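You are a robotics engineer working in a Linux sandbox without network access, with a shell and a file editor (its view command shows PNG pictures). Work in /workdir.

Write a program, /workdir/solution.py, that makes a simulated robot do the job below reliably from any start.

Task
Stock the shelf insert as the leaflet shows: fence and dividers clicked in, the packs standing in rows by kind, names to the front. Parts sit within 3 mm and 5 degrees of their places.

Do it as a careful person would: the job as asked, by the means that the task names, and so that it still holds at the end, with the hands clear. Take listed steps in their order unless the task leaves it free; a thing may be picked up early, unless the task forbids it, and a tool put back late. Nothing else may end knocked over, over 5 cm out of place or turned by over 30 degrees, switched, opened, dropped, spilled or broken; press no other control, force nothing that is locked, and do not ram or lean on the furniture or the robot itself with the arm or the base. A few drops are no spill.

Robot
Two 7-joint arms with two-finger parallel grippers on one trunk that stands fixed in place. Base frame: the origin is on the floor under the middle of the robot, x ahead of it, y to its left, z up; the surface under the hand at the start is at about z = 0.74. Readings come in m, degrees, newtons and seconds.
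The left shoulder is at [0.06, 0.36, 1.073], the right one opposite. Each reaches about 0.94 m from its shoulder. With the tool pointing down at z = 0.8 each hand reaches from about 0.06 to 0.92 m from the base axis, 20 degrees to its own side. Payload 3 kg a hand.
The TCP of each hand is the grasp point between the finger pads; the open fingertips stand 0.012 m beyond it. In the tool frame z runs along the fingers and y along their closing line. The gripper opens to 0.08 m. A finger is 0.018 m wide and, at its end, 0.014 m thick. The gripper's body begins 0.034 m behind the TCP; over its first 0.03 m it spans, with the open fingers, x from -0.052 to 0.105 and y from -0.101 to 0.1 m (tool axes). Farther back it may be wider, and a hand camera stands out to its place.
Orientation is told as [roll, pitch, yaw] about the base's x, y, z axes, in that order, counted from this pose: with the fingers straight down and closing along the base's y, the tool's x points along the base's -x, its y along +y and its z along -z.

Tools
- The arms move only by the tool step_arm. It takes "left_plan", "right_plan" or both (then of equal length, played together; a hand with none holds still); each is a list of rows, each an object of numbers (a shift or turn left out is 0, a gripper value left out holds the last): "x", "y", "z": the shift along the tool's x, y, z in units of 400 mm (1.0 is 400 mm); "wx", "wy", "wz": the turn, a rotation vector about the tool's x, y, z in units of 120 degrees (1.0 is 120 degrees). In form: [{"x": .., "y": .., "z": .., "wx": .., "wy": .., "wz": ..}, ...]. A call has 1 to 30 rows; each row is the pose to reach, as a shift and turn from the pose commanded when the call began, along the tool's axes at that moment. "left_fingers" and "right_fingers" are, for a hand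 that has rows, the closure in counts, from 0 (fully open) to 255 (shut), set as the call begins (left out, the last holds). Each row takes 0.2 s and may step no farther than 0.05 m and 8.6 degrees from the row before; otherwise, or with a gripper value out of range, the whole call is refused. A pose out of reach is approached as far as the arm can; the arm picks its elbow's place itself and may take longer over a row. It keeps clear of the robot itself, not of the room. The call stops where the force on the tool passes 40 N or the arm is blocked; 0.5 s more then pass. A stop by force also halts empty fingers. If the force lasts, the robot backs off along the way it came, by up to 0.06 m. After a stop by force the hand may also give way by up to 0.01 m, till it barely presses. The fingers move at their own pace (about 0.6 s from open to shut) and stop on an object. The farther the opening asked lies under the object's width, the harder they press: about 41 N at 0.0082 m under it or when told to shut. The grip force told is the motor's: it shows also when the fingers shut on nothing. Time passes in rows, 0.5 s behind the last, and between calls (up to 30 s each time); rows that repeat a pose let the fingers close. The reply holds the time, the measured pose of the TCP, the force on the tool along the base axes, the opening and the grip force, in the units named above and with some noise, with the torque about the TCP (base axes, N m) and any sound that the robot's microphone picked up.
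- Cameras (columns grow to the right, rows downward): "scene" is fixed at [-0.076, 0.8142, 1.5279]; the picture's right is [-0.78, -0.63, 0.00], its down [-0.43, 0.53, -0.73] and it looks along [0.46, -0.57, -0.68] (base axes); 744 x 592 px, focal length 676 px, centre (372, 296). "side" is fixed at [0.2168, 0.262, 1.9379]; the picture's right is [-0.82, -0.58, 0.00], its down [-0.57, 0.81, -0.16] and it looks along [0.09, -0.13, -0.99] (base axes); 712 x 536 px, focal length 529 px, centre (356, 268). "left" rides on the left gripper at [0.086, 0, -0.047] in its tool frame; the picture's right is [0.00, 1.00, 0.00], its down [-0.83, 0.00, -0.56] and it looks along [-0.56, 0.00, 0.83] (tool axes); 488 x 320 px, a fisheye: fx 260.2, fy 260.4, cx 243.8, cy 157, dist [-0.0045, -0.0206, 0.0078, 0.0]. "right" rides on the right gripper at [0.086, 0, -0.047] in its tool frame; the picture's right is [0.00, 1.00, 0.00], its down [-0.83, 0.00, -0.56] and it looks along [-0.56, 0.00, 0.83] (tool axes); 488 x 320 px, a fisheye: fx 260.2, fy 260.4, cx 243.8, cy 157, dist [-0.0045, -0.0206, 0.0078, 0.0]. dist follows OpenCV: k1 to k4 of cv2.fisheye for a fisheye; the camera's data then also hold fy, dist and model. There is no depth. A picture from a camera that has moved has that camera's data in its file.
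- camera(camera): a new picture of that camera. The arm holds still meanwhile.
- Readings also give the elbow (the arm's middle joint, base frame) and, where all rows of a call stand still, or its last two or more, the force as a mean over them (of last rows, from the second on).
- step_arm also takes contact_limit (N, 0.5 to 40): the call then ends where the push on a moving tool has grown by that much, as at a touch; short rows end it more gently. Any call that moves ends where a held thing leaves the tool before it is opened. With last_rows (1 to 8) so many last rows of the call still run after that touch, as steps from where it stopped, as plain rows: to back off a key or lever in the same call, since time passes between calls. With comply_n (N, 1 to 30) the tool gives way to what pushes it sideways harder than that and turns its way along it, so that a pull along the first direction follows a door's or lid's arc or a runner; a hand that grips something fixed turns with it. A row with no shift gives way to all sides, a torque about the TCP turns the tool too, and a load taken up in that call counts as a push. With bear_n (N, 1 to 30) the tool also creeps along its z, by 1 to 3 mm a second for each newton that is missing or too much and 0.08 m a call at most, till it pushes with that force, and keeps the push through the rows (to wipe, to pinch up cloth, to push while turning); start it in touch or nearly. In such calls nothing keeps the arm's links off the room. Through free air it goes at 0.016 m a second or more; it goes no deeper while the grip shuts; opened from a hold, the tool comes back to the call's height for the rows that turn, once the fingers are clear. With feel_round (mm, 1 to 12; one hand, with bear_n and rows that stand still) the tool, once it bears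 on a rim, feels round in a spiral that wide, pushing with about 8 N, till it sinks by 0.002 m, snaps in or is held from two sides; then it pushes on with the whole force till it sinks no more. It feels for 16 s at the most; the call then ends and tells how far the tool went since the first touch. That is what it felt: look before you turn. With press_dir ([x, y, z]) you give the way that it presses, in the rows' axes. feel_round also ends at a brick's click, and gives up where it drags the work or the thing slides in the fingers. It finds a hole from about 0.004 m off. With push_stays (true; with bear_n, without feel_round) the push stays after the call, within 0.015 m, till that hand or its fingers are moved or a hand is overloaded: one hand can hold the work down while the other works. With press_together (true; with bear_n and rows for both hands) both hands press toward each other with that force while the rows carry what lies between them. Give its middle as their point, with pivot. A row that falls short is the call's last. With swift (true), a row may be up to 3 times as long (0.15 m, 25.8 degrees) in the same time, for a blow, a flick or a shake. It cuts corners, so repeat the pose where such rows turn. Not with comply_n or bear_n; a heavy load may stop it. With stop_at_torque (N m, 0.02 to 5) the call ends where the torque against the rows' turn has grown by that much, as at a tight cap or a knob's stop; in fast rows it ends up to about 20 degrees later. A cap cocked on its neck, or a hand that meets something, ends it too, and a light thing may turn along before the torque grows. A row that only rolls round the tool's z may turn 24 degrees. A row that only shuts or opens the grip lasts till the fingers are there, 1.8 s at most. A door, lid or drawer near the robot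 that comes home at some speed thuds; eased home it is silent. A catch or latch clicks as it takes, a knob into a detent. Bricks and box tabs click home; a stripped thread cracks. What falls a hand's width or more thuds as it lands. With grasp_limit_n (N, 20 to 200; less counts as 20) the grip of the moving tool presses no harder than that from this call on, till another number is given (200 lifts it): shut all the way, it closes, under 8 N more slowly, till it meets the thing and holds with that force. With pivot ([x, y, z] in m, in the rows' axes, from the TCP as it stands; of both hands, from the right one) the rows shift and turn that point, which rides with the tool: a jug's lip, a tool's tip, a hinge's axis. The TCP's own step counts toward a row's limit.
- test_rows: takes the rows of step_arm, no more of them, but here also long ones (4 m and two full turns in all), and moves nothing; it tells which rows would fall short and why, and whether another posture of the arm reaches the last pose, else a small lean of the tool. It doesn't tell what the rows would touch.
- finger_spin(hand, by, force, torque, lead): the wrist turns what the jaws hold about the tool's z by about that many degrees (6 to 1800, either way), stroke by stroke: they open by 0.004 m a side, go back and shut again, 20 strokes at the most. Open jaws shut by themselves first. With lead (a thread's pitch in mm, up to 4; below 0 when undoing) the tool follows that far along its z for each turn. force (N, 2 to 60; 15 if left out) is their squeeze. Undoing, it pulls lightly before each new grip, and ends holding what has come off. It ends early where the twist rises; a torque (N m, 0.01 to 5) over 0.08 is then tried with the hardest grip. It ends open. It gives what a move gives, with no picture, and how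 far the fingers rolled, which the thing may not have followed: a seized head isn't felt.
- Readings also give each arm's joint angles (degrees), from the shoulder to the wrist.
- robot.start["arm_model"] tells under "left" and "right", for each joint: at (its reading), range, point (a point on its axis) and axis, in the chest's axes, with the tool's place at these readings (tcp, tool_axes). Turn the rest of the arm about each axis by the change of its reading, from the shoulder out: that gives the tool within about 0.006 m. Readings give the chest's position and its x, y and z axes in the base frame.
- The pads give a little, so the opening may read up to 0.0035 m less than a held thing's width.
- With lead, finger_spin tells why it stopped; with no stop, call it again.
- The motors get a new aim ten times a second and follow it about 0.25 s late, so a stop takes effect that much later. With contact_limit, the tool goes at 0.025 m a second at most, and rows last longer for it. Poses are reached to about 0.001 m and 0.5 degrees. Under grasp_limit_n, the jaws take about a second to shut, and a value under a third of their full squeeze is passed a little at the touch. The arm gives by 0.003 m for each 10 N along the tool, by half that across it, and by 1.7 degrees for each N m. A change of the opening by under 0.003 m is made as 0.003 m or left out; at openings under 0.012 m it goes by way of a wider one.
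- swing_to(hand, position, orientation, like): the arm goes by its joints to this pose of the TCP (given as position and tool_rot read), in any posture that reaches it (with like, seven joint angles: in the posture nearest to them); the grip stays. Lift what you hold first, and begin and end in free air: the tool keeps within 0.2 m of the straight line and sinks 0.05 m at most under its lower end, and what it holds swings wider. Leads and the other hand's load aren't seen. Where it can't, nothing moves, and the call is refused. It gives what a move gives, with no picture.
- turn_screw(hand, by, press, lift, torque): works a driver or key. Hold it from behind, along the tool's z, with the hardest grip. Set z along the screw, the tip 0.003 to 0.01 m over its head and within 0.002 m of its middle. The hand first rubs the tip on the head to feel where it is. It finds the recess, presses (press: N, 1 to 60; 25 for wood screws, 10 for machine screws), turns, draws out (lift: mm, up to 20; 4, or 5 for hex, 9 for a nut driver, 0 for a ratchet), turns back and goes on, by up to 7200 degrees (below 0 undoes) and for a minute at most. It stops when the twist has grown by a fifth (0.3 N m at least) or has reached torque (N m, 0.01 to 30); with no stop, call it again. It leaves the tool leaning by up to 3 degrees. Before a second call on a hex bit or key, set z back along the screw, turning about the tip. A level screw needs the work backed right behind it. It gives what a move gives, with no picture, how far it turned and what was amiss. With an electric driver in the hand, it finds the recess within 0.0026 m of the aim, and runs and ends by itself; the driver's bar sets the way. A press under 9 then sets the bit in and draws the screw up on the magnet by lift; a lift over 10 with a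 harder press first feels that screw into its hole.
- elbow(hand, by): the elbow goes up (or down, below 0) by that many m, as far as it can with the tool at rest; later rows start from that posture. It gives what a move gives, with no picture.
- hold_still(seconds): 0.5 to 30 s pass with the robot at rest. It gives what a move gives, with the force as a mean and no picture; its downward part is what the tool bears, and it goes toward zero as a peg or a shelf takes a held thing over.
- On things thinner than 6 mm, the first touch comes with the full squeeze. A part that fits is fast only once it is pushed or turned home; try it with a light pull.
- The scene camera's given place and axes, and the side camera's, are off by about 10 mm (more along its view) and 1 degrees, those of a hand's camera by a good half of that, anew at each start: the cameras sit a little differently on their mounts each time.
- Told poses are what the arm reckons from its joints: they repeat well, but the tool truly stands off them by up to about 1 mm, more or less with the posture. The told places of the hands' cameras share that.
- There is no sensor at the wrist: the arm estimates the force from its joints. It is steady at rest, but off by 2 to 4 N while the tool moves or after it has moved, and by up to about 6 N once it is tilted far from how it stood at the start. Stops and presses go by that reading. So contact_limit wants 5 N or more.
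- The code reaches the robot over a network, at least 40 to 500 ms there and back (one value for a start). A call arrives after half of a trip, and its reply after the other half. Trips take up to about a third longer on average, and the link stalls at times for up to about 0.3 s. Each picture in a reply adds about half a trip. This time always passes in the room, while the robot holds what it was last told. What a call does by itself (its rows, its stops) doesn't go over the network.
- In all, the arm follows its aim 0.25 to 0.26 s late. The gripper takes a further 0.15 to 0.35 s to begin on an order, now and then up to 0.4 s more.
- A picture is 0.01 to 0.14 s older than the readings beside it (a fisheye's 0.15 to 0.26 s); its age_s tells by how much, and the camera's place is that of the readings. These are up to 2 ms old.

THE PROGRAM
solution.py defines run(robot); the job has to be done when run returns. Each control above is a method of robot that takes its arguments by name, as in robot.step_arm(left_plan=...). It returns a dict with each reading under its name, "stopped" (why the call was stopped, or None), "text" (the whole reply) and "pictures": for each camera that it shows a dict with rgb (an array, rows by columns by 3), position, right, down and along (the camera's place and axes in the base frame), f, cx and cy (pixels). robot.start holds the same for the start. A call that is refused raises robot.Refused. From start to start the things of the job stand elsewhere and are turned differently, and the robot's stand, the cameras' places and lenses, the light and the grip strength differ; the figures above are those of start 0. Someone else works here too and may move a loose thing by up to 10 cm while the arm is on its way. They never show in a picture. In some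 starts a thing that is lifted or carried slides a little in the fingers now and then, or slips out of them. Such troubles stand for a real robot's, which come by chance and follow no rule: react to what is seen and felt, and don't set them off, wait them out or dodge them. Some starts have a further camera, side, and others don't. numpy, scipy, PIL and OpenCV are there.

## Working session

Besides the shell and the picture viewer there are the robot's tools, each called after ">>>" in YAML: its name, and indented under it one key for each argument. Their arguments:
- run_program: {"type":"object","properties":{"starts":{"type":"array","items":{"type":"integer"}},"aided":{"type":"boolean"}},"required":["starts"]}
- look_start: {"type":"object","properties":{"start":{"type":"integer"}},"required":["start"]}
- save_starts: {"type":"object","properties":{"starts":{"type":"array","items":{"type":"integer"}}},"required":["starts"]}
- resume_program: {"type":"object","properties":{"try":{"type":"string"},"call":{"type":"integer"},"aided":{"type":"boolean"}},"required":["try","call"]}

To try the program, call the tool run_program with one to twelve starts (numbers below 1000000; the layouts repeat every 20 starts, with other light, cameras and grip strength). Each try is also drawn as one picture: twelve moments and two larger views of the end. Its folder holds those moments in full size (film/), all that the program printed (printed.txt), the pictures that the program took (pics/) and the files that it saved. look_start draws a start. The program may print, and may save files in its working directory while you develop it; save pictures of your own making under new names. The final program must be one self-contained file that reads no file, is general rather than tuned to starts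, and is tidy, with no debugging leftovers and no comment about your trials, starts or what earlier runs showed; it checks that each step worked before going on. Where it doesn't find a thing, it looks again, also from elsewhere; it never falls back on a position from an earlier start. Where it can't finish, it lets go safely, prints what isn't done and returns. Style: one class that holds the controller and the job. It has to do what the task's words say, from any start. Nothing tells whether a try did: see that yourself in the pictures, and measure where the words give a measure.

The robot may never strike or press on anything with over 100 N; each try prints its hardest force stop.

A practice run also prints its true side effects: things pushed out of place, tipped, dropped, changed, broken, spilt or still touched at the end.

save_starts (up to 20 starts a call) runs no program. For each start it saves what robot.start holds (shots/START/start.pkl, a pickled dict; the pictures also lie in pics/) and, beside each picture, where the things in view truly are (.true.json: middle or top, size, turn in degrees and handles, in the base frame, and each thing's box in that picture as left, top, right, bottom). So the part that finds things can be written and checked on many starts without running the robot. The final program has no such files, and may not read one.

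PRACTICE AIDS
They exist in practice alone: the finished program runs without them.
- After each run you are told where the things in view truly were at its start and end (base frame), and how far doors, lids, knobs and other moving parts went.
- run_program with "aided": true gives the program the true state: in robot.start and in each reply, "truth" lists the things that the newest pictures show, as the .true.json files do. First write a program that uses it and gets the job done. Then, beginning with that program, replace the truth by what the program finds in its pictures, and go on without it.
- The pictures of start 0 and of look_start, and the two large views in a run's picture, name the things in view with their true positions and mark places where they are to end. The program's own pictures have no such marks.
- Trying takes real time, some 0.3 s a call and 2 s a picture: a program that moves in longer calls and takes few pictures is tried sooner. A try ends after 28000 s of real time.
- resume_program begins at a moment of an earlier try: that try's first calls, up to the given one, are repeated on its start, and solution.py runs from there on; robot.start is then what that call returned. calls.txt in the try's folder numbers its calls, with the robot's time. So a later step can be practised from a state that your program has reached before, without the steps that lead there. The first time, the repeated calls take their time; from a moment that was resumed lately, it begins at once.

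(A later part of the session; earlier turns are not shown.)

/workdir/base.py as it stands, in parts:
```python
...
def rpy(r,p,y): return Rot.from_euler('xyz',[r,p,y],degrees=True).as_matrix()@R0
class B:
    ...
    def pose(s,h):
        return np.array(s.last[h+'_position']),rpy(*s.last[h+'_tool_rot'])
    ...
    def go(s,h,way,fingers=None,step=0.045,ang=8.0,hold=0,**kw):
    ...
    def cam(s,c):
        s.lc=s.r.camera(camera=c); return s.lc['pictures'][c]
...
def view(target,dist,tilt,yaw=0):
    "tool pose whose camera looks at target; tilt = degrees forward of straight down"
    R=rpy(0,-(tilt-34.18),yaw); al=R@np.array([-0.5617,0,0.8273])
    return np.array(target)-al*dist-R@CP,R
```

View /workdir/v/m.png

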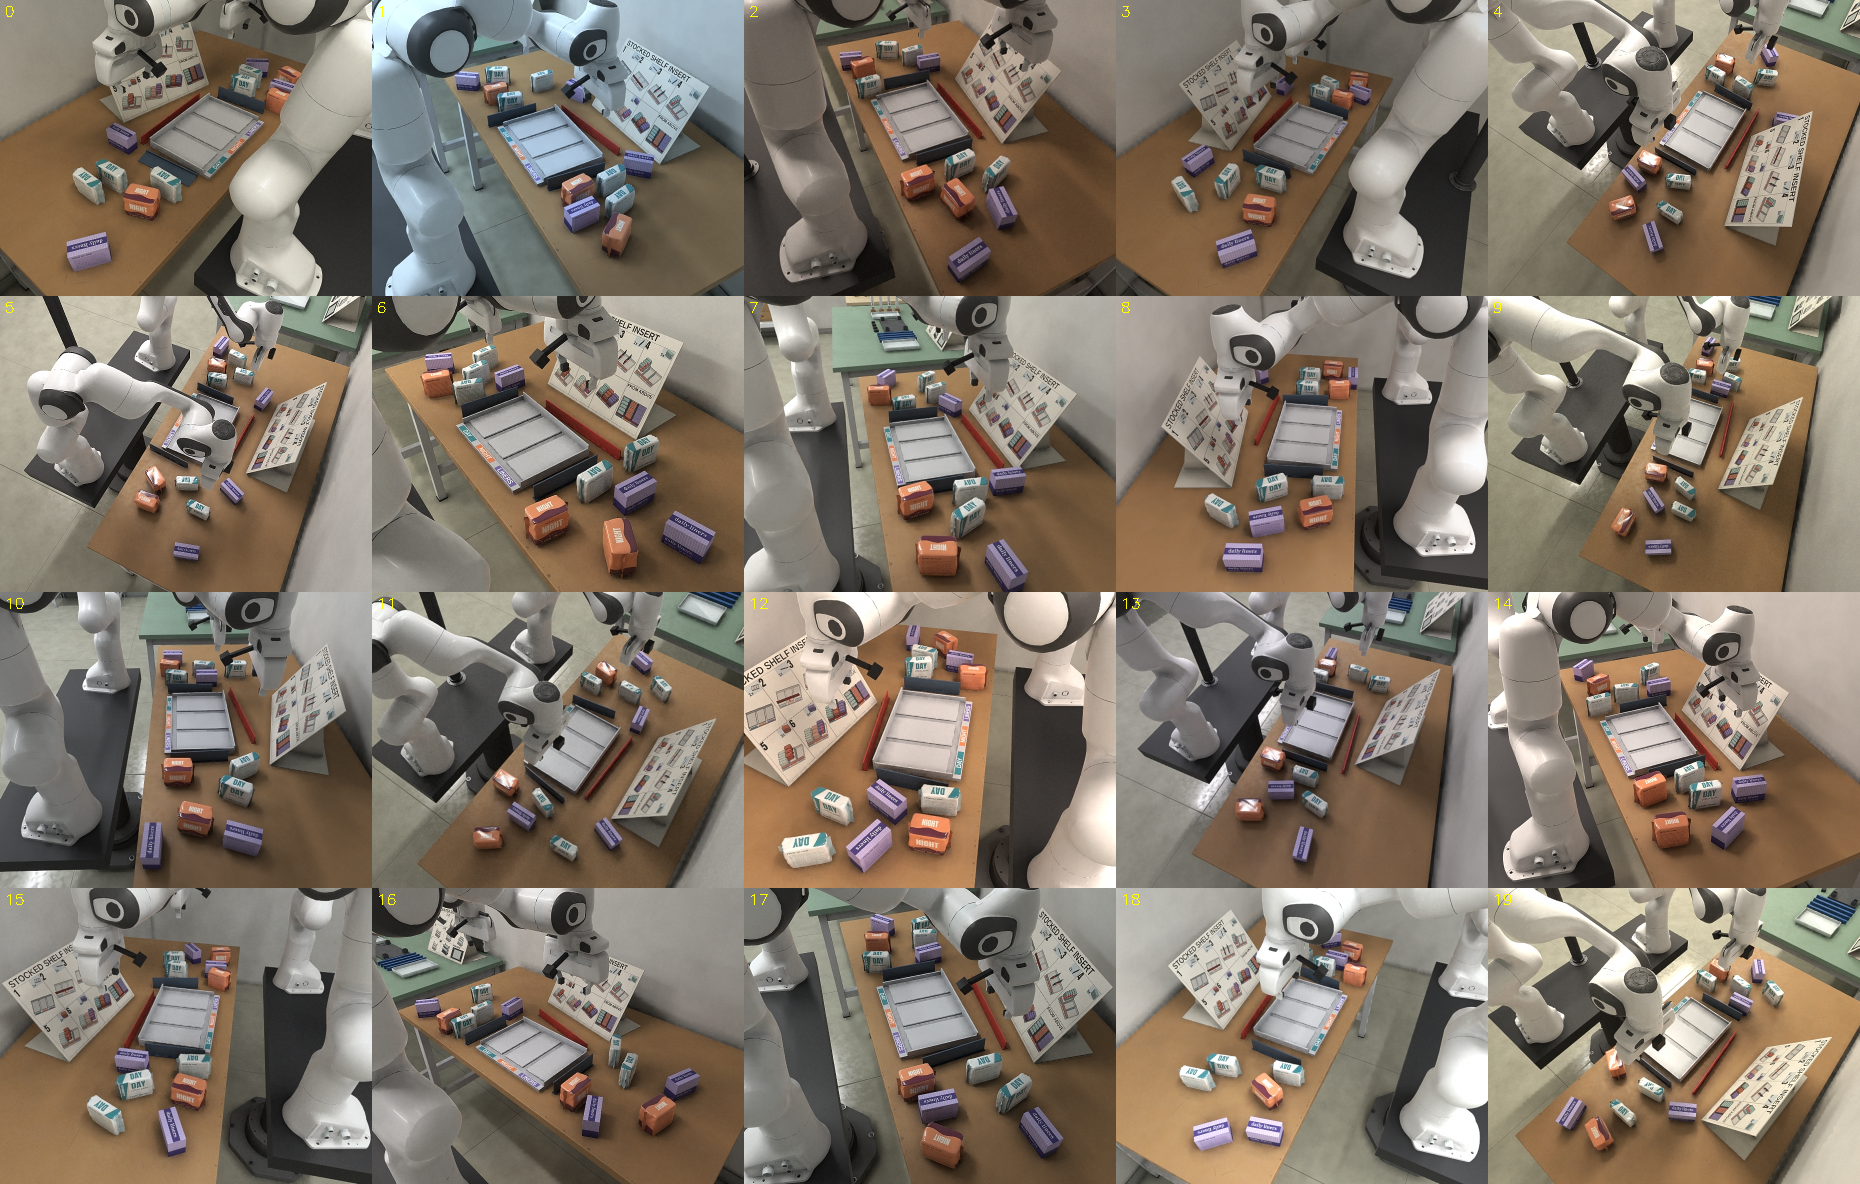

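View /workdir/v/m2.png

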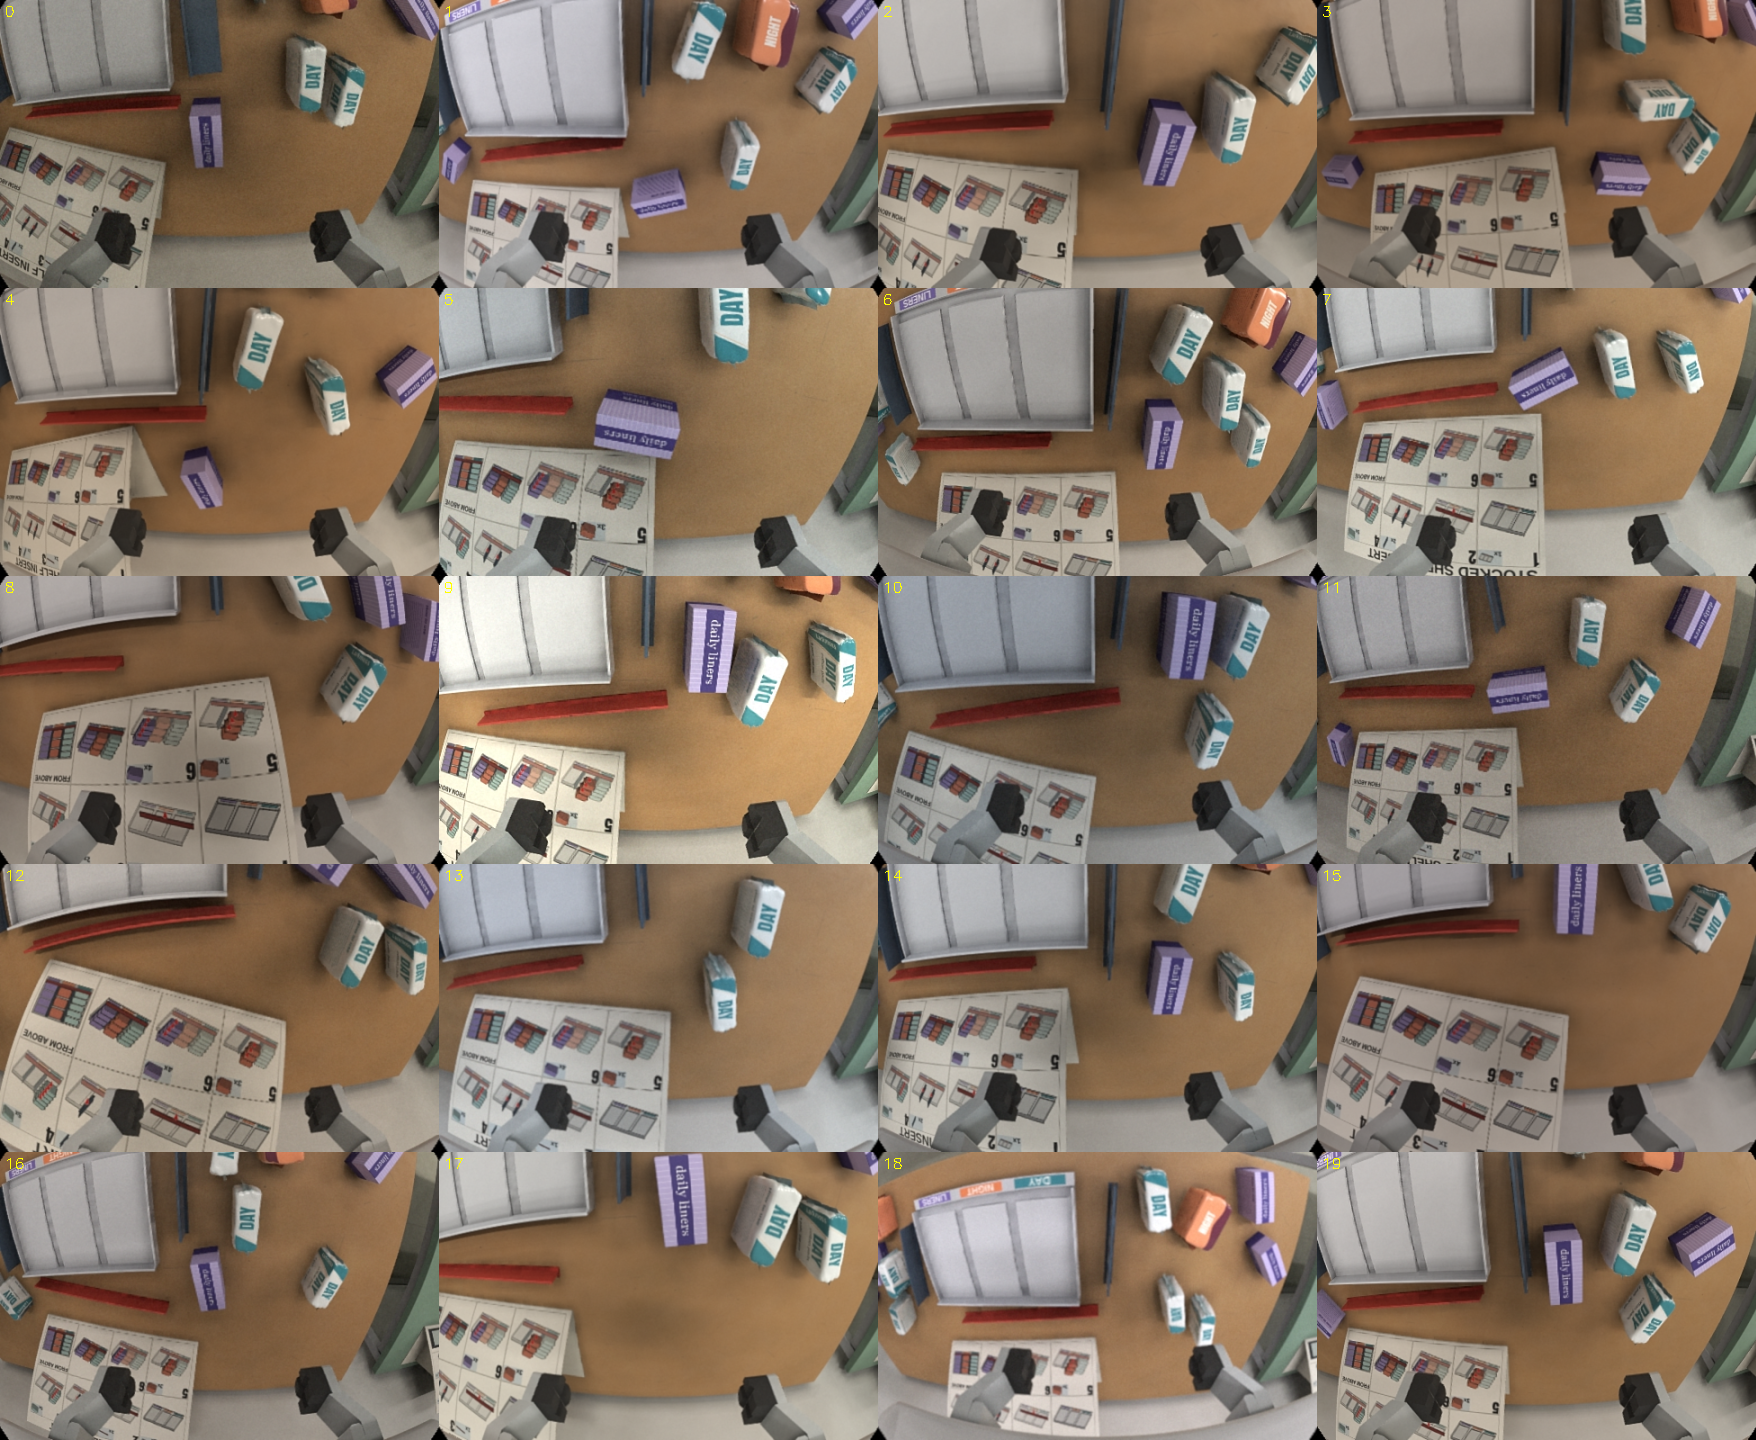

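```bash
cd /workdir && cat > lay.py <<'E'
import json,glob,numpy as np
def layout(s):
    th={}
    for f in glob.glob(f'shots/{s%20}/pics/*.true.json'):
        d=json.load(open(f)); d=d if isinstance(d,list) else d.get('things',d)
        for t in d: th[(t['name'],tuple(t['centre']))]=t
    return [th[k] for k in sorted(th)]
if __name__=='__main__':
    for kind in('day','night','liner'):
        o=[]
        for s in range(20):
            L=[t for t in layout(s) if 'pack' in t['name'] or 'carton' in t['name'] or 'divider' in t['name']]
            for t in L:
                if kind in t['name'] and 0.42<t['centre'][0]<0.6:
                    d=sorted(np.linalg.norm(np.subtract(u['centre'],t['centre'])) for u in L)[1]
                    o.append((round(d,3),s,t['centre'],t['yaw']))
        print(kind,*sorted(o)[::-1][:4],sep='\n  ')
    for s in range(20):
        L=layout(s); f=[t for t in L if t['name']=='front fence'][0]; l=[t for t in L if 'leaflet' in t['name']]
        print(s,len(L),f['centre'],f['yaw'],[(t['centre'],t['size'],t['yaw'],t['tilt']) for t in l], [t['name'] for t in L if not any(k in t['name'] for k in('pack','carton','divider','fence','leaflet','insert'))])
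E
python lay.py; head -c 900 shots/0/pics/000_scene.true.json; cat shots/0/pics/000_left.json
```

```text
day
  (np.float64(0.144), 11, [0.549, 0.357, 0.779], 178.0)
  (np.float64(0.134), 3, [0.528, 0.41, 0.779], -83.0)
  (np.float64(0.131), 1, [0.541, 0.49, 0.779], -27.0)
  (np.float64(0.129), 2, [0.488, 0.47, 0.779], -25.0)
night
  (np.float64(0.171), 16, [0.596, -0.606, 0.779], 167.0)
  (np.float64(0.154), 6, [0.45, -0.371, 0.779], 59.0)
  (np.float64(0.143), 9, [0.461, -0.575, 0.779], 86.0)
  (np.float64(0.14), 19, [0.429, -0.286, 0.779], 147.0)
liner
  (np.float64(0.182), 16, [0.478, 0.452, 0.774], -34.0)
  (np.float64(0.18), 9, [0.447, 0.529, 0.774], 83.0)
  (np.float64(0.179), 11, [0.505, 0.554, 0.774], -19.0)
  (np.float64(0.157), 7, [0.504, -0.461, 0.774], -80.0)
0 16 [0.591, 0.064, 0.758] -90.0 [] []
1 16 [0.707, -0.002, 0.758] -82.0 [] []
2 16 [0.6, -0.019, 0.758] -89.0 [] []
3 16 [0.606, 0.003, 0.758] -87.0 [] []
4 16 [0.709, -0.006, 0.758] -89.0 [] []
5 16 [0.623, 0.056, 0.758] -94.0 [([0.81, 0.128, 0.873], [0.42, 0.193, 0.265], -92.0, 0)] []
6 16 [0.658, 0.03, 0.758] -86.0 [] []
7 16 [0.646, 0.052, 0.758] -85.0 [] []
8 16 [0.616, -0.086, 0.758] -93.0 [([0.779, 0.1, 0.873], [0.42, 0.193, 0.265], -82.0, 0)] []
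9 16 [0.713, 0.029, 0.758] -84.0 [] []
10 16 [0.616, 0.092, 0.758] -82.0 [] []
11 16 [0.659, -0.001, 0.758] -93.0 [] []
12 16 [0.594, -0.034, 0.758] -86.0 [([0.791, -0.002, 0.873], [0.42, 0.193, 0.265], -108.0, 0)] []
13 16 [0.661, -0.091, 0.758] -86.0 [] []
14 16 [0.595, -0.08, 0.758] -89.0 [([0.751, -0.068, 0.873], [0.42, 0.193, 0.265], -87.0, 0)] []
15 16 [0.641, 0.041, 0.758] -92.0 [([0.858, 0.068, 0.873], [0.42, 0.193, 0.265], -102.0, 0)] []
16 16 [0.775, -0.085, 0.758] -102.0 [] []
17 16 [0.689, -0.063, 0.758] -95.0 [([0.85, -0.108, 0.873], [0.42, 0.193, 0.265], -96.0, 0)] []
18 16 [0.754, 0.142, 0.758] -86.0 [] []
19 16 [0.712, -0.011, 0.758] -85.0 [] []
{"time_s": 0.0, "things": [{"name": "small day pack", "centre": [0.38, 0.346, 0.779], "size": [0.097, 0.035, 0.079], "yaw": 0.0, "tilt": 0, "foot_top_z": [0.74, 0.819], "box": [300, 333, 364, 407]}, {"name": "slim liner carton", "centre": [0.635, 0.277, 0.774], "size": [0.094, 0.045, 0.068], "yaw": -178.0, "tilt": 0, "foot_top_z": [0.74, 0.808], "box": [212, 245, 276, 310]}, {"name": "small night pack", "centre": [0.39, 0.433, 0.779], "size": [0.095, 0.057, 0.079], "yaw": -158.0, "tilt": 0, "foot_top_z": [0.74, 0.819], "box": [247, 367, 321, 442]}, {"name": "small day pack", "centre": [0.528, 0.418, 0.779], "size": [0.097, 0.035, 0.079], "yaw": -176.0, "tilt": 0, "foot_top_z": [0.74, 0.819], "box": [191, 318, 256, 388]}, {"name": "slim liner carton", "centre": [0.388, 0.622, 0.774], "size": [0.094, 0.045, 0.068], "yaw": 56.0, "tilt": 0, "foot_top_z": [0.74, 0.808], "box": [133, 464, 225,{"position": [0.4306, 0.296, 1.1001], "right": [-0.0014, 1.0, -0.0014], "down": [0.8274, 0.002, 0.5616], "along": [0.5616, -0.0004, -0.8274], "f": 260.2, "cx": 243.8, "cy": 157.0, "fy": 260.4, "dist": [-0.0045, -0.0206, 0.0078, 0.0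], "model": "fisheye", "age_s": 0.182}
```

```bash
cd /workdir && cat > ex6.py <<'E'
def cnt(w): return int(round(255*(1-np.clip(w,0,0.08)/0.08)))
def run(robot):
    s=B(robot); S=[]; T={}
    def note(rep):
        for t in rep.get('truth',[]): T[(t['name'],tuple(t['centre']))]=t
    note(robot.start)
    def goto(h,p,R):
        s.go(h,[(p,R)],hold=1)
        e=np.linalg.norm(s.pose(h)[0]-p)
        if e>0.004: s.cmd[h]=s.pose(h); print('short',h,np.round(p,2),round(e,3))
    def shot(h,tag,**kw):
        pic=s.cam(h); note(s.lc); S.append(dict(hand=h,tag=tag,pic=pic,truth=s.lc.get('truth'),pose=s.pose(h),joints=s.last[h+'_joint angles'],**kw))
    def park(h):
        sg=1 if h=='left' else -1
        p,R=s.cmd[h]; goto(h,[p[0],p[1],max(p[2],1.05)],R); goto(h,[0.38,sg*0.5,1.2],rpy(0,0,0))
        s.last=robot.swing_to(hand=h,position=[0.38,sg*0.5,1.2],orientation=[0,0,0],like=[-20,-30,0,125,0,80,-20]); s.cmd[h]=s.pose(h); print(s.last[h+'_joint angles'])
    for h in('left','right'): park(h)
    note(robot.camera(camera='scene'))
    for h in('left','right'):
        sg=1 if h=='left' else -1
        for x,y,d,t,yaw in((.5,.55,.42,25,80),(.5,.33,.42,25,80),(.45,.45,.42,15,0),(.68,.3,.44,28,0),(.5,.5,.42,15,-90),(.5,.25,.42,15,-90),(.55,0,.42,15,-90),(.5,0,.42,20,0)):
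            goto(h,*view([x,sg*y,.74],d,t,sg*yaw)); shot(h,'survey')
        I=np.array([t for t in T.values() if t['name']=='shelf insert'][0]['centre']); I[2]=.75
        for dx,d,t,yaw in((-.03,.3,20,45),(-.03,.26,45,0),(-.03,.3,5,0),(-.03,.25,34.18,-45),(0,.24,34.18,-90),(0,.3,10,-90),(-.02,.28,45,-135)):
            goto(h,*view(I+[dx,0,0],d,t,sg*yaw)); shot(h,'ins')
        goto(h,[0.5,sg*0.3,1.05],rpy(0,0,-sg*45))
        mine=[t for t in T.values() if ('pack' in t['name'] or 'carton' in t['name'] or 'divider' in t['name']) and (t['centre'][1]-I[1])*sg>0]
        far=[t for t in T.values() if t['name']=='front fence']
        orb=[t for t in mine if any(np.linalg.norm(np.subtract(t['centre'][:2],c))<0.003 for c in([0.549,0.357],[0.505,0.554],[0.45,-0.371],[0.429,-0.286],[0.504,-0.461],[0.533,-0.212]))]
        for t in orb:
            c=np.array(t['centre']); ys=sorted(y for y in (t['yaw']+45*k for k in range(-12,13)) if -200<y*sg<=160)
            for tilt,d,yy in((58,.2,ys),(20,.2,ys[::-2])):
                for y in yy:
                    goto(h,*view(c+[0,0,0.012],d,tilt,y)); shot(h,'orbit',of=t)
            goto(h,[c[0],c[1],1.0],rpy(0,0,0))
            park(h)
        for t in mine[:3]+far:
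            c=np.array(t['centre']); y=t['yaw']+(90 if 'divider' in t['name'] else 0); y=(y+sg*30+90)%180-90-sg*30
            p=s.cmd[h][0]; goto(h,[p[0],p[1],max(p[2],0.95)],s.cmd[h][1])
            for z,dy in((0.95,50),(0.90,0),(0.85,0)):
                if 'fence' in t['name'] and z>.86: continue
                if 'fence' in t['name']: goto(h,[c[0]-.05,c[1],.95],rpy(0,0,y)); c[0]-=.03
                R=rpy(0,0,y+dy); goto(h,np.array([c[0],c[1],z])+R[:,0]*(z-0.85)*0.2,R); shot(h,'hover',of=t)
        park(h)
    pickle.dump(dict(shots=S,truth=list(T.values())),open('shots.pkl','wb'))
    print(len(S),s.last['time'])
E
cat base.py ex6.py > solution.py
```

```text
(no output)
```

>>> run_program:
  starts: [11,6,19,7,0,1,28,30,36,38]
  aided: true

```text
start 11: the program ran to its end; ended at 316 s after 185 calls; force stops 0; side effects: none; picture: runs/009_start11/film.png
truly, at the start (base frame, m): small day pack middle [0.381, 0.305, 0.779], turned -2.0 degrees; slim liner carton middle [0.654, 0.254, 0.774], turned -83.0 degrees; small night pack middle [0.407, 0.392, 0.779], turned 169.0 degrees; small day pack middle [0.549, 0.357, 0.779], turned 178.0 degrees; slim liner carton middle [0.505, 0.554, 0.774], turned -19.0 degrees; small day pack middle [0.654, 0.455, 0.779], turned -23.0 degrees; small night pack middle [0.377, -0.298, 0.779], turned 1.0 degrees; small day pack middle [0.536, -0.283, 0.779], turned 161.0 degrees; slim liner carton middle [0.503, -0.366, 0.774], turned -179.0 degrees; small day pack middle [0.692, -0.375, 0.779], turned 5.0 degrees; small night pack middle [0.454, -0.495, 0.779], turned -143.0 degrees; slim liner carton middle [0.792, -0.246, 0.774], turned -22.0 degrees; front fence middle [0.659,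 -0.001, 0.758], turned -93.0 degrees; lane divider middle [0.453, 0.212, 0.766], turned -82.0 degrees; lane divider middle [0.492, -0.213, 0.766], turned -97.0 degrees; shelf insert middle [0.484, 0.0, 0.761], turned -90.0 degrees
truly, at the end (base frame, m): small day pack middle [0.381, 0.305, 0.779], turned -2.0 degrees; slim liner carton middle [0.654, 0.254, 0.774], turned -83.0 degrees; small night pack middle [0.407, 0.392, 0.779], turned 169.0 degrees; small day pack middle [0.549, 0.357, 0.779], turned 178.0 degrees; slim liner carton middle [0.505, 0.554, 0.774], turned -19.0 degrees; small day pack middle [0.654, 0.455, 0.779], turned -23.0 degrees; small night pack middle [0.426, -0.259, 0.779], turned 1.0 degrees; small day pack middle [0.536, -0.283, 0.779], turned 161.0 degrees; slim liner carton middle [0.503, -0.366, 0.774], turned -179.0 degrees; small day pack middle [0.692, -0.375, 0.779], turned 5.0 degrees; small night pack middle [0.454, -0.495, 0.779], turned -143.0 degrees; slim liner carton middle [0.792, -0.246, 0.774], turned -22.0 degrees; front fence middle [0.659, -0.001, 0.758], turned -93.0 degrees; lane divider middle [0.453, 0.212, 0.766], turned -82.0 degrees; lane divider middle [0.492, -0.213, 0.766], turned -97.0 degrees
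[-29.7, -38.2, 4.5, 135.2, 2.8, 83.0, -26.5]
[-29.8, -38.2, 4.6, 135.2, 2.9, 83.0, -26.6]
[-29.7, -38.3, 4.5, 135.1, 2.9, 83.0, -26.6]
short left [0.57 0.59 0.88] 0.026
short left [0.53 0.62 0.88] 0.073
short left [0.47 0.62 0.88] 0.11
short left [0.44 0.58 0.88] 0.129
[-29.9, -38.2, 4.5, 135.2, 3.0, 83.0, -26.6]
[-29.6, -38.2, 4.4, 135.1, 2.6, 83.0, -26.3]
[-30.0, -38.4, 4.7, 135.2, 3.0, 82.9, -27.0]
74 315.9

start 6: the program ran to its end; ended at 232 s after 154 calls; force stops 0; side effects: none; picture: runs/009_start6/film.png
truly, at the start (base frame, m): small day pack middle [0.464, 0.383, 0.779], turned 162.0 degrees; slim liner carton middle [0.619, 0.38, 0.774], turned 2.0 degrees; small night pack middle [0.402, 0.5, 0.779], turned 163.0 degrees; small day pack middle [0.534, 0.468, 0.779], turned -170.0 degrees; slim liner carton middle [0.464, 0.636, 0.774], turned -28.0 degrees; small day pack middle [0.617, 0.556, 0.779], turned -168.0 degrees; small night pack middle [0.365, -0.22, 0.779], turned -7.0 degrees; small day pack middle [0.532, -0.191, 0.779], turned -177.0 degrees; slim liner carton middle [0.588, -0.275, 0.774], turned -3.0 degrees; small day pack middle [0.699, -0.182, 0.779], turned -4.0 degrees; small night pack middle [0.45, -0.371, 0.779], turned 59.0 degrees; slim liner carton middle [0.589, -0.438, 0.774], turned -76.0 degrees; front fence middle [0.658, 0.03, 0.758], turned -86.0 degrees; lane divider middle [0.501, 0.305, 0.766], turned -94.0 degrees; lane divider middle [0.493, -0.124, 0.766], turned -91.0 degrees; shelf insert middle [0.485, 0.1, 0.761], turned -90.0 degrees
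truly, at the end (base frame, m): small day pack middle [0.464, 0.383, 0.779], turned 162.0 degrees; slim liner carton middle [0.619, 0.38, 0.774], turned 2.0 degrees; small night pack middle [0.433, 0.55, 0.779], turned 163.0 degrees; small day pack middle [0.534, 0.468, 0.779], turned -170.0 degrees; slim liner carton middle [0.464, 0.636, 0.774], turned -28.0 degrees; small day pack middle [0.617, 0.556, 0.779], turned -168.0 degrees; small night pack middle [0.365, -0.22, 0.779], turned -7.0 degrees; small day pack middle [0.532, -0.191, 0.779], turned -177.0 degrees; slim liner carton middle [0.588, -0.275, 0.774], turned -3.0 degrees; small day pack middle [0.699, -0.182, 0.779], turned -4.0 degrees; small night pack middle [0.45, -0.371, 0.779], turned 59.0 degrees; slim liner carton middle [0.589, -0.438, 0.774], turned -76.0 degrees; front fence middle [0.658, 0.03, 0.758], turned -86.0 degrees; lane divider middle [0.501, 0.305, 0.766], turned -94.0 degrees; lane divider middle [0.493, -0.124, 0.766], turned -91.0 degrees
[-29.8, -38.2, 4.5, 135.2, 2.8, 83.0, -26.6]
[-29.7, -38.1, 4.5, 135.1, 2.8, 83.0, -26.6]
[-30.0, -38.2, 4.5, 135.2, 3.0, 83.0, -26.9]
[-30.1, -38.3, 4.7, 135.2, 3.1, 82.9, -26.7]
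[-30.8, -38.2, 5.4, 135.0, 3.1, 83.2, -27.1]
62 231.7

start 19: the program crashed; ended at 89 s after 66 calls; force stops 0; side effects: none; picture: runs/009_start19/film.png
truly, at the start (base frame, m): small day pack middle [0.434, 0.29, 0.779], turned 0.0 degrees; slim liner carton middle [0.633, 0.282, 0.774], turned 6.0 degrees; small night pack middle [0.442, 0.386, 0.779], turned 178.0 degrees; small day pack middle [0.58, 0.362, 0.779], turned 171.0 degrees; slim liner carton middle [0.585, 0.51, 0.774], turned -53.0 degrees; small day pack middle [0.712, 0.43, 0.779], turned -22.0 degrees; small night pack middle [0.429, -0.286, 0.779], turned 147.0 degrees; small day pack middle [0.607, -0.275, 0.779], turned -168.0 degrees; slim liner carton middle [0.452, -0.521, 0.774], turned 107.0 degrees; small day pack middle [0.589, -0.4, 0.779], turned 1.0 degrees; small night pack middle [0.579, -0.502, 0.779], turned 163.0 degrees; slim liner carton middle [0.743, -0.261, 0.774], turned 35.0 degrees; front fence middle [0.712, -0.011, 0.758], turned -85.0 degrees; lane divider middle [0.573, 0.223, 0.766], turned -86.0 degrees; lane divider middle [0.544, -0.208, 0.766], turned -90.0 degrees; shelf insert middle [0.534, 0.0, 0.761], turned -90.0 degrees
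truly, at the end (base frame, m): small day pack middle [0.434, 0.29, 0.779], turned 0.0 degrees; slim liner carton middle [0.633, 0.282, 0.774], turned 6.0 degrees; small night pack middle [0.442, 0.386, 0.779], turned 178.0 degrees; small day pack middle [0.58, 0.362, 0.779], turned 171.0 degrees; slim liner carton middle [0.585, 0.51, 0.774], turned -53.0 degrees; small day pack middle [0.712, 0.43, 0.779], turned -22.0 degrees; small night pack middle [0.429, -0.286, 0.779], turned 147.0 degrees; small day pack middle [0.607, -0.275, 0.779], turned -168.0 degrees; slim liner carton middle [0.452, -0.521, 0.774], turned 107.0 degrees; small day pack middle [0.589, -0.4, 0.779], turned 1.0 degrees; small night pack middle [0.579, -0.502, 0.779], turned 163.0 degrees; slim liner carton middle [0.743, -0.261, 0.774], turned 35.0 degrees; front fence middle [0.712, -0.011, 0.758], turned -85.0 degrees; lane divider middle [0.573, 0.223, 0.766], turned -86.0 degrees; lane divider middle [0.544, -0.208, 0.766], turned -90.0 degrees
[-29.6, -38.1, 4.3, 135.1, 2.7, 83.0, -26.6]
[-29.8, -38.3, 4.5, 135.2, 2.9, 83.0, -26.8]
Traceback (most recent call last):
  File "solution.py", line 88, in run
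    park(h)
    ~~~~^^^
  File "solution.py", line 60, in park
    s.last=robot.swing_to(hand=h,position=[0.38,sg*0.5,1.2],orientation=[0,0,0],like=[-20,-30,0,125,0,80,-20]); s.cmd[h]=s.pose(h); print(s.last[h+'_joint angles'])
           ~~~~~~~~~~~~~~^^^^^^^^^^^^^^^^^^^^^^^^^^^^^^^^^^^^^^^^^^^^^^^^^^^^^^^^^^^^^^^^^^^^^^^^^^^^^^^^^^^^^
Refused: it found no way there; nothing moved

start 7: the program ran to its end; ended at 212 s after 155 calls; force stops 0; side effects: none; picture: runs/009_start7/film.png
truly, at the start (base frame, m): small day pack middle [0.411, 0.326, 0.779], turned 7.0 degrees; slim liner carton middle [0.603, 0.298, 0.774], turned -60.0 degrees; small night pack middle [0.323, 0.444, 0.779], turned 170.0 degrees; small day pack middle [0.572, 0.409, 0.779], turned -160.0 degrees; slim liner carton middle [0.376, 0.609, 0.774], turned -133.0 degrees; small day pack middle [0.556, 0.534, 0.779], turned 34.0 degrees; small night pack middle [0.346, -0.213, 0.779], turned 8.0 degrees; small day pack middle [0.507, -0.217, 0.779], turned 177.0 degrees; slim liner carton middle [0.504, -0.461, 0.774], turned -80.0 degrees; small day pack middle [0.467, -0.307, 0.779], turned 25.0 degrees; small night pack middle [0.36, -0.399, 0.779], turned 165.0 degrees; slim liner carton middle [0.634, -0.194, 0.774], turned -3.0 degrees; front fence middle [0.646, 0.052, 0.758], turned -85.0 degrees; lane divider middle [0.439, 0.273, 0.766], turned -91.0 degrees; lane divider middle [0.406, -0.155, 0.766], turned -90.0 degrees; shelf insert middle [0.434, 0.05, 0.761], turned -90.0 degrees
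truly, at the end (base frame, m): small day pack middle [0.411, 0.326, 0.779], turned 7.0 degrees; slim liner carton middle [0.603, 0.298, 0.774], turned -60.0 degrees; small night pack middle [0.323, 0.444, 0.779], turned 170.0 degrees; small day pack middle [0.572, 0.409, 0.779], turned -160.0 degrees; slim liner carton middle [0.376, 0.609, 0.774], turned -133.0 degrees; small day pack middle [0.556, 0.534, 0.779], turned 34.0 degrees; small night pack middle [0.346, -0.213, 0.779], turned 8.0 degrees; small day pack middle [0.507, -0.217, 0.779], turned 177.0 degrees; slim liner carton middle [0.504, -0.461, 0.774], turned -80.0 degrees; small day pack middle [0.467, -0.307, 0.779], turned 25.0 degrees; small night pack middle [0.36, -0.399, 0.779], turned 165.0 degrees; slim liner carton middle [0.634, -0.194, 0.774], turned -3.0 degrees; front fence middle [0.646, 0.052, 0.758], turned -85.0 degrees; lane divider middle [0.439, 0.273, 0.766], turned -91.0 degrees; lane divider middle [0.406, -0.155, 0.766], turned -90.0 degrees
[-29.8, -38.3, 4.5, 135.2, 2.9, 83.0, -26.6]
[-30.0, -38.3, 4.7, 135.2, 3.0, 83.0, -26.7]
[-30.0, -38.3, 4.6, 135.3, 3.1, 82.7, -26.6]
short right [ 0.5  -0.46  0.91] 0.011
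[-30.1, -38.2, 4.7, 135.1, 3.1, 83.1, -26.7]
[-30.0, -38.3, 4.6, 135.3, 3.0, 82.8, -27.0]
62 211.9

start 0: the program ran to its end; ended at 174 s after 125 calls; force stops 0; side effects: none; picture: runs/009_start0/film.png
truly, at the start (base frame, m): small day pack middle [0.38, 0.346, 0.779], turned 0.0 degrees; slim liner carton middle [0.635, 0.277, 0.774], turned -178.0 degrees; small night pack middle [0.39, 0.433, 0.779], turned -158.0 degrees; small day pack middle [0.528, 0.418, 0.779], turned -176.0 degrees; slim liner carton middle [0.388, 0.622, 0.774], turned 56.0 degrees; small day pack middle [0.552, 0.487, 0.779], turned -1.0 degrees; small night pack middle [0.314, -0.242, 0.779], turned -3.0 degrees; small day pack middle [0.481, -0.252, 0.779], turned -170.0 degrees; slim liner carton middle [0.342, -0.319, 0.774], turned -176.0 degrees; small day pack middle [0.497, -0.326, 0.779], turned -1.0 degrees; small night pack middle [0.357, -0.407, 0.779], turned 164.0 degrees; slim liner carton middle [0.515, -0.42, 0.774], turned -146.0 degrees; front fence middle [0.591, 0.064, 0.758], turned -90.0 degrees; lane divider middle [0.445, 0.267, 0.745], turned 94.0 degrees; lane divider middle [0.446, -0.178, 0.766], turned -86.0 degrees; shelf insert middle [0.435, 0.05, 0.761], turned -90.0 degrees
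truly, at the end (base frame, m): small day pack middle [0.38, 0.346, 0.779], turned 0.0 degrees; slim liner carton middle [0.635, 0.277, 0.774], turned -178.0 degrees; small night pack middle [0.39, 0.433, 0.779], turned -158.0 degrees; small day pack middle [0.528, 0.418, 0.779], turned -176.0 degrees; slim liner carton middle [0.388, 0.622, 0.774], turned 56.0 degrees; small day pack middle [0.552, 0.487, 0.779], turned -1.0 degrees; small night pack middle [0.314, -0.242, 0.779], turned -3.0 degrees; small day pack middle [0.481, -0.252, 0.779], turned -170.0 degrees; slim liner carton middle [0.342, -0.319, 0.774], turned -176.0 degrees; small day pack middle [0.497, -0.326, 0.779], turned -1.0 degrees; small night pack middle [0.357, -0.407, 0.779], turned 164.0 degrees; slim liner carton middle [0.515, -0.42, 0.774], turned -146.0 degrees; front fence middle [0.591, 0.064, 0.758], turned -90.0 degrees; lane divider middle [0.445, 0.267, 0.745], turned 94.0 degrees; lane divider middle [0.446, -0.178, 0.766], turned -86.0 degrees
[-29.8, -38.1, 4.5, 135.1, 2.9, 83.0, -26.5]
[-29.8, -38.2, 4.6, 135.2, 2.8, 83.0, -26.6]
[-29.9, -38.3, 4.5, 135.3, 3.0, 82.8, -26.8]
[-29.8, -38.2, 4.6, 135.2, 2.7, 82.9, -26.3]
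50 174.2

start 1: the program ran to its end; ended at 239 s after 156 calls; force stops 0; side effects: none; picture: runs/009_start1/film.png
truly, at the start (base frame, m): small day pack middle [0.506, 0.269, 0.779], turned -16.0 degrees; slim liner carton middle [0.793, 0.225, 0.774], turned 110.0 degrees; small night pack middle [0.483, 0.361, 0.779], turned 175.0 degrees; small day pack middle [0.693, 0.357, 0.779], turned -179.0 degrees; slim liner carton middle [0.413, 0.519, 0.774], turned -38.0 degrees; small day pack middle [0.541, 0.49, 0.779], turned -27.0 degrees; small night pack middle [0.492, -0.286, 0.779], turned 5.0 degrees; small day pack middle [0.611, -0.293, 0.779], turned -174.0 degrees; slim liner carton middle [0.461, -0.365, 0.774], turned -179.0 degrees; small day pack middle [0.582, -0.383, 0.779], turned -167.0 degrees; small night pack middle [0.506, -0.476, 0.779], turned -145.0 degrees; slim liner carton middle [0.735, -0.267, 0.774], turned -44.0 degrees; front fence middle [0.707, -0.002, 0.758], turned -82.0 degrees; lane divider middle [0.487, 0.205, 0.766], turned -92.0 degrees; lane divider middle [0.533, -0.212, 0.766], turned -96.0 degrees; shelf insert middle [0.534, 0.0, 0.761], turned -90.0 degrees
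truly, at the end (base frame, m): small day pack middle [0.506, 0.269, 0.779], turned -16.0 degrees; slim liner carton middle [0.793, 0.225, 0.774], turned 110.0 degrees; small night pack middle [0.483, 0.361, 0.779], turned 175.0 degrees; small day pack middle [0.693, 0.357, 0.779], turned -179.0 degrees; slim liner carton middle [0.413, 0.519, 0.774], turned -38.0 degrees; small day pack middle [0.541, 0.49, 0.779], turned -27.0 degrees; small night pack middle [0.492, -0.286, 0.779], turned 5.0 degrees; small day pack middle [0.611, -0.293, 0.779], turned -174.0 degrees; slim liner carton middle [0.407, -0.391, 0.774], turned -180.0 degrees; small day pack middle [0.582, -0.383, 0.779], turned -167.0 degrees; small night pack middle [0.506, -0.476, 0.779], turned -145.0 degrees; slim liner carton middle [0.735, -0.267, 0.774], turned -44.0 degrees; front fence middle [0.707, -0.002, 0.758], turned -82.0 degrees; lane divider middle [0.487, 0.205, 0.766], turned -92.0 degrees; lane divider middle [0.533, -0.212, 0.766], turned -96.0 degrees
[-30.0, -38.4, 4.7, 135.3, 3.0, 82.8, -26.9]
[-29.7, -38.2, 4.4, 135.2, 2.8, 83.0, -26.7]
short left [0.77 0.23 0.95] 0.004
[-30.1, -38.2, 4.8, 135.2, 3.0, 83.0, -26.5]
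short right [ 0.49 -0.16  0.88] 0.022
short right [ 0.46 -0.2   0.88] 0.072
short right [ 0.48 -0.26  0.88] 0.111
short right [ 0.53 -0.28  0.88] 0.134
[-29.5, -38.2, 4.4, 135.1, 2.7, 82.9, -26.6]
[-29.7, -38.2, 4.6, 135.2, 2.7, 82.9, -26.4]
62 238.8

start 28: the program ran to its end; ended at 199 s after 125 calls; force stops 0; side effects: none; picture: runs/009_start28/film.png
truly, at the start (base frame, m): small day pack middle [0.336, 0.282, 0.779], turned 6.0 degrees; slim liner carton middle [0.533, 0.542, 0.774], turned -173.0 degrees; small night pack middle [0.364, 0.38, 0.779], turned -158.0 degrees; small day pack middle [0.51, 0.307, 0.779], turned -151.0 degrees; slim liner carton middle [0.5, 0.427, 0.774], turned 21.0 degrees; small day pack middle [0.639, 0.413, 0.779], turned -23.0 degrees; small night pack middle [0.332, -0.299, 0.779], turned 8.0 degrees; small day pack middle [0.473, -0.275, 0.779], turned 179.0 degrees; slim liner carton middle [0.273, -0.413, 0.774], turned 91.0 degrees; small day pack middle [0.477, -0.396, 0.779], turned -179.0 degrees; small night pack middle [0.373, -0.466, 0.779], turned 175.0 degrees; slim liner carton middle [0.729, -0.4, 0.774], turned -47.0 degrees; front fence middle [0.616, -0.086, 0.758], turned -93.0 degrees; lane divider middle [0.458, 0.214, 0.766], turned -86.0 degrees; lane divider middle [0.475, -0.213, 0.766], turned -84.0 degrees; shelf insert leaflet middle [0.779, 0.1, 0.873], turned -82.0 degrees
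truly, at the end (base frame, m): small day pack middle [0.336, 0.282, 0.779], turned 6.0 degrees; slim liner carton middle [0.533, 0.542, 0.774], turned -173.0 degrees; small night pack middle [0.364, 0.38, 0.779], turned -158.0 degrees; small day pack middle [0.51, 0.307, 0.779], turned -151.0 degrees; slim liner carton middle [0.5, 0.427, 0.774], turned 21.0 degrees; small day pack middle [0.639, 0.413, 0.779], turned -23.0 degrees; small night pack middle [0.332, -0.299, 0.779], turned 8.0 degrees; small day pack middle [0.473, -0.275, 0.779], turned 179.0 degrees; slim liner carton middle [0.273, -0.413, 0.774], turned 91.0 degrees; small day pack middle [0.477, -0.396, 0.779], turned -179.0 degrees; small night pack middle [0.373, -0.466, 0.779], turned 175.0 degrees; slim liner carton middle [0.729, -0.4, 0.774], turned -47.0 degrees; front fence middle [0.616, -0.086, 0.758], turned -93.0 degrees; lane divider middle [0.458, 0.214, 0.766], turned -86.0 degrees; lane divider middle [0.475, -0.213, 0.766], turned -84.0 degrees
[-29.9, -38.3, 4.6, 135.2, 2.9, 82.9, -26.7]
[-29.8, -38.2, 4.5, 135.2, 2.8, 82.9, -26.6]
[-29.8, -38.2, 4.4, 135.2, 2.9, 83.0, -26.6]
short right [ 0.27 -0.42  0.9 ] 0.054
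short right [ 0.27 -0.41  0.85] 0.1
[-29.9, -38.2, 4.6, 135.2, 2.9, 82.9, -26.7]
50 198.7

start 30: the program ran to its end; ended at 161 s after 125 calls; force stops 0; side effects: none; picture: runs/009_start30/film.png
truly, at the start (base frame, m): small day pack middle [0.353, 0.321, 0.779], turned -12.0 degrees; slim liner carton middle [0.492, 0.33, 0.774], turned 0.0 degrees; small night pack middle [0.322, 0.418, 0.779], turned 163.0 degrees; small day pack middle [0.482, 0.399, 0.779], turned 168.0 degrees; slim liner carton middle [0.335, 0.528, 0.774], turned 178.0 degrees; small day pack middle [0.637, 0.397, 0.779], turned -1.0 degrees; small night pack middle [0.358, -0.235, 0.779], turned -1.0 degrees; small day pack middle [0.574, -0.219, 0.779], turned -155.0 degrees; slim liner carton middle [0.291, -0.474, 0.774], turned 88.0 degrees; small day pack middle [0.532, -0.312, 0.779], turned -26.0 degrees; small night pack middle [0.405, -0.405, 0.779], turned -16.0 degrees; slim liner carton middle [0.527, -0.46, 0.774], turned 161.0 degrees; front fence middle [0.616, 0.092, 0.758], turned -82.0 degrees; lane divider middle [0.413, 0.26, 0.766], turned -95.0 degrees; lane divider middle [0.432, -0.155, 0.766], turned -88.0 degrees; shelf insert middle [0.435, 0.05, 0.761], turned -90.0 degrees
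truly, at the end (base frame, m): small day pack middle [0.353, 0.321, 0.779], turned -12.0 degrees; slim liner carton middle [0.492, 0.33, 0.774], turned 0.0 degrees; small night pack middle [0.322, 0.418, 0.779], turned 163.0 degrees; small day pack middle [0.482, 0.399, 0.779], turned 168.0 degrees; slim liner carton middle [0.335, 0.528, 0.774], turned 178.0 degrees; small day pack middle [0.637, 0.397, 0.779], turned -1.0 degrees; small night pack middle [0.358, -0.235, 0.779], turned -1.0 degrees; small day pack middle [0.574, -0.219, 0.779], turned -155.0 degrees; slim liner carton middle [0.291, -0.474, 0.774], turned 88.0 degrees; small day pack middle [0.532, -0.312, 0.779], turned -26.0 degrees; small night pack middle [0.405, -0.405, 0.779], turned -16.0 degrees; slim liner carton middle [0.527, -0.46, 0.774], turned 161.0 degrees; front fence middle [0.616, 0.092, 0.758], turned -82.0 degrees; lane divider middle [0.413, 0.26, 0.766], turned -95.0 degrees; lane divider middle [0.432, -0.155, 0.766], turned -88.0 degrees
[-29.2, -38.2, 4.1, 135.2, 2.6, 83.0, -26.4]
[-29.8, -38.3, 4.5, 135.1, 2.9, 83.0, -26.6]
[-29.9, -38.1, 4.6, 135.1, 2.9, 83.1, -26.6]
short right [ 0.29 -0.47  0.95] 0.1
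[-29.8, -38.1, 4.5, 135.1, 2.9, 83.0, -26.8]
50 160.9

start 36: the program ran to its end; ended at 167 s after 125 calls; force stops 0; side effects: none; picture: runs/009_start36/film.png
truly, at the start (base frame, m): small day pack middle [0.498, 0.196, 0.779], turned -5.0 degrees; slim liner carton middle [0.729, 0.168, 0.774], turned 8.0 degrees; small night pack middle [0.479, 0.27, 0.779], turned 7.0 degrees; small day pack middle [0.612, 0.226, 0.779], turned 179.0 degrees; slim liner carton middle [0.478, 0.452, 0.774], turned -34.0 degrees; small day pack middle [0.722, 0.383, 0.779], turned -18.0 degrees; small night pack middle [0.511, -0.381, 0.779], turned 0.0 degrees; small day pack middle [0.768, -0.352, 0.779], turned -150.0 degrees; slim liner carton middle [0.474, -0.475, 0.774], turned -150.0 degrees; small day pack middle [0.707, -0.445, 0.779], turned 17.0 degrees; small night pack middle [0.596, -0.606, 0.779], turned 167.0 degrees; slim liner carton middle [0.767, -0.604, 0.774], turned -19.0 degrees; front fence middle [0.775, -0.085, 0.758], turned -102.0 degrees; lane divider middle [0.552, 0.126, 0.766], turned -91.0 degrees; lane divider middle [0.587, -0.312, 0.766], turned -90.0 degrees; shelf insert middle [0.584, -0.1, 0.761], turned -90.0 degrees
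truly, at the end (base frame, m): small day pack middle [0.498, 0.196, 0.779], turned -5.0 degrees; slim liner carton middle [0.729, 0.168, 0.774], turned 8.0 degrees; small night pack middle [0.479, 0.27, 0.779], turned 7.0 degrees; small day pack middle [0.612, 0.226, 0.779], turned 179.0 degrees; slim liner carton middle [0.478, 0.452, 0.774], turned -34.0 degrees; small day pack middle [0.722, 0.383, 0.779], turned -18.0 degrees; small night pack middle [0.511, -0.381, 0.779], turned 0.0 degrees; small day pack middle [0.768, -0.352, 0.779], turned -150.0 degrees; slim liner carton middle [0.474, -0.475, 0.774], turned -150.0 degrees; small day pack middle [0.707, -0.445, 0.779], turned 17.0 degrees; small night pack middle [0.596, -0.606, 0.779], turned 167.0 degrees; slim liner carton middle [0.767, -0.604, 0.774], turned -19.0 degrees; front fence middle [0.775, -0.085, 0.758], turned -102.0 degrees; lane divider middle [0.552, 0.126, 0.766], turned -91.0 degrees; lane divider middle [0.587, -0.312, 0.766], turned -90.0 degrees
[-29.6, -38.5, 4.4, 135.4, 2.8, 82.7, -26.6]
[-29.8, -38.3, 4.5, 135.2, 2.8, 83.0, -26.6]
short left [ 0.74 -0.08  0.85] 0.055
short left [ 0.73 -0.08  1.05] 0.11
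[-29.7, -38.4, 4.4, 135.3, 2.8, 82.8, -26.4]
[-29.7, -38.2, 4.4, 135.1, 2.8, 83.0, -26.5]
50 166.8

start 38: the program ran to its end; ended at 194 s after 125 calls; force stops 0; side effects: none; picture: runs/009_start38/film.png
truly, at the start (base frame, m): small day pack middle [0.498, 0.399, 0.779], turned 10.0 degrees; slim liner carton middle [0.599, 0.669, 0.774], turned 43.0 degrees; small night pack middle [0.527, 0.487, 0.779], turned 159.0 degrees; small day pack middle [0.709, 0.459, 0.779], turned -165.0 degrees; slim liner carton middle [0.469, 0.6, 0.774], turned -166.0 degrees; small day pack middle [0.758, 0.54, 0.779], turned 12.0 degrees; small night pack middle [0.471, -0.189, 0.779], turned 0.0 degrees; small day pack middle [0.617, -0.19, 0.779], turned -178.0 degrees; slim liner carton middle [0.585, -0.262, 0.774], turned -180.0 degrees; small day pack middle [0.744, -0.236, 0.779], turned -15.0 degrees; small night pack middle [0.541, -0.346, 0.779], turned 176.0 degrees; slim liner carton middle [0.677, -0.421, 0.774], turned -140.0 degrees; front fence middle [0.754, 0.142, 0.758], turned -86.0 degrees; lane divider middle [0.58, 0.333, 0.766], turned -93.0 degrees; lane divider middle [0.608, -0.119, 0.766], turned -100.0 degrees; shelf insert middle [0.585, 0.1, 0.761], turned -90.0 degrees
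truly, at the end (base frame, m): small day pack middle [0.498, 0.399, 0.779], turned 10.0 degrees; slim liner carton middle [0.599, 0.669, 0.774], turned 43.0 degrees; small night pack middle [0.527, 0.487, 0.779], turned 159.0 degrees; small day pack middle [0.709, 0.459, 0.779], turned -165.0 degrees; slim liner carton middle [0.469, 0.6, 0.774], turned -166.0 degrees; small day pack middle [0.758, 0.54, 0.779], turned 12.0 degrees; small night pack middle [0.471, -0.189, 0.779], turned 0.0 degrees; small day pack middle [0.617, -0.19, 0.779], turned -178.0 degrees; slim liner carton middle [0.585, -0.262, 0.774], turned -180.0 degrees; small day pack middle [0.744, -0.236, 0.779], turned -15.0 degrees; small night pack middle [0.541, -0.346, 0.779], turned 176.0 degrees; slim liner carton middle [0.677, -0.421, 0.774], turned -140.0 degrees; front fence middle [0.754, 0.142, 0.758], turned -86.0 degrees; lane divider middle [0.58, 0.333, 0.766], turned -93.0 degrees; lane divider middle [0.608, -0.119, 0.766], turned -100.0 degrees
[-29.7, -38.2, 4.5, 135.1, 2.8, 83.0, -26.6]
[-29.6, -38.2, 4.4, 135.2, 2.8, 83.0, -26.6]
[-29.9, -38.2, 4.7, 135.2, 2.8, 83.0, -26.7]
short right [0.7  0.14 0.95] 0.019
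short right [0.72 0.14 0.85] 0.092
short right [0.7  0.13 1.05] 0.084
[-29.7, -38.3, 4.3, 135.2, 3.0, 82.8, -26.6]
50 194.0
```

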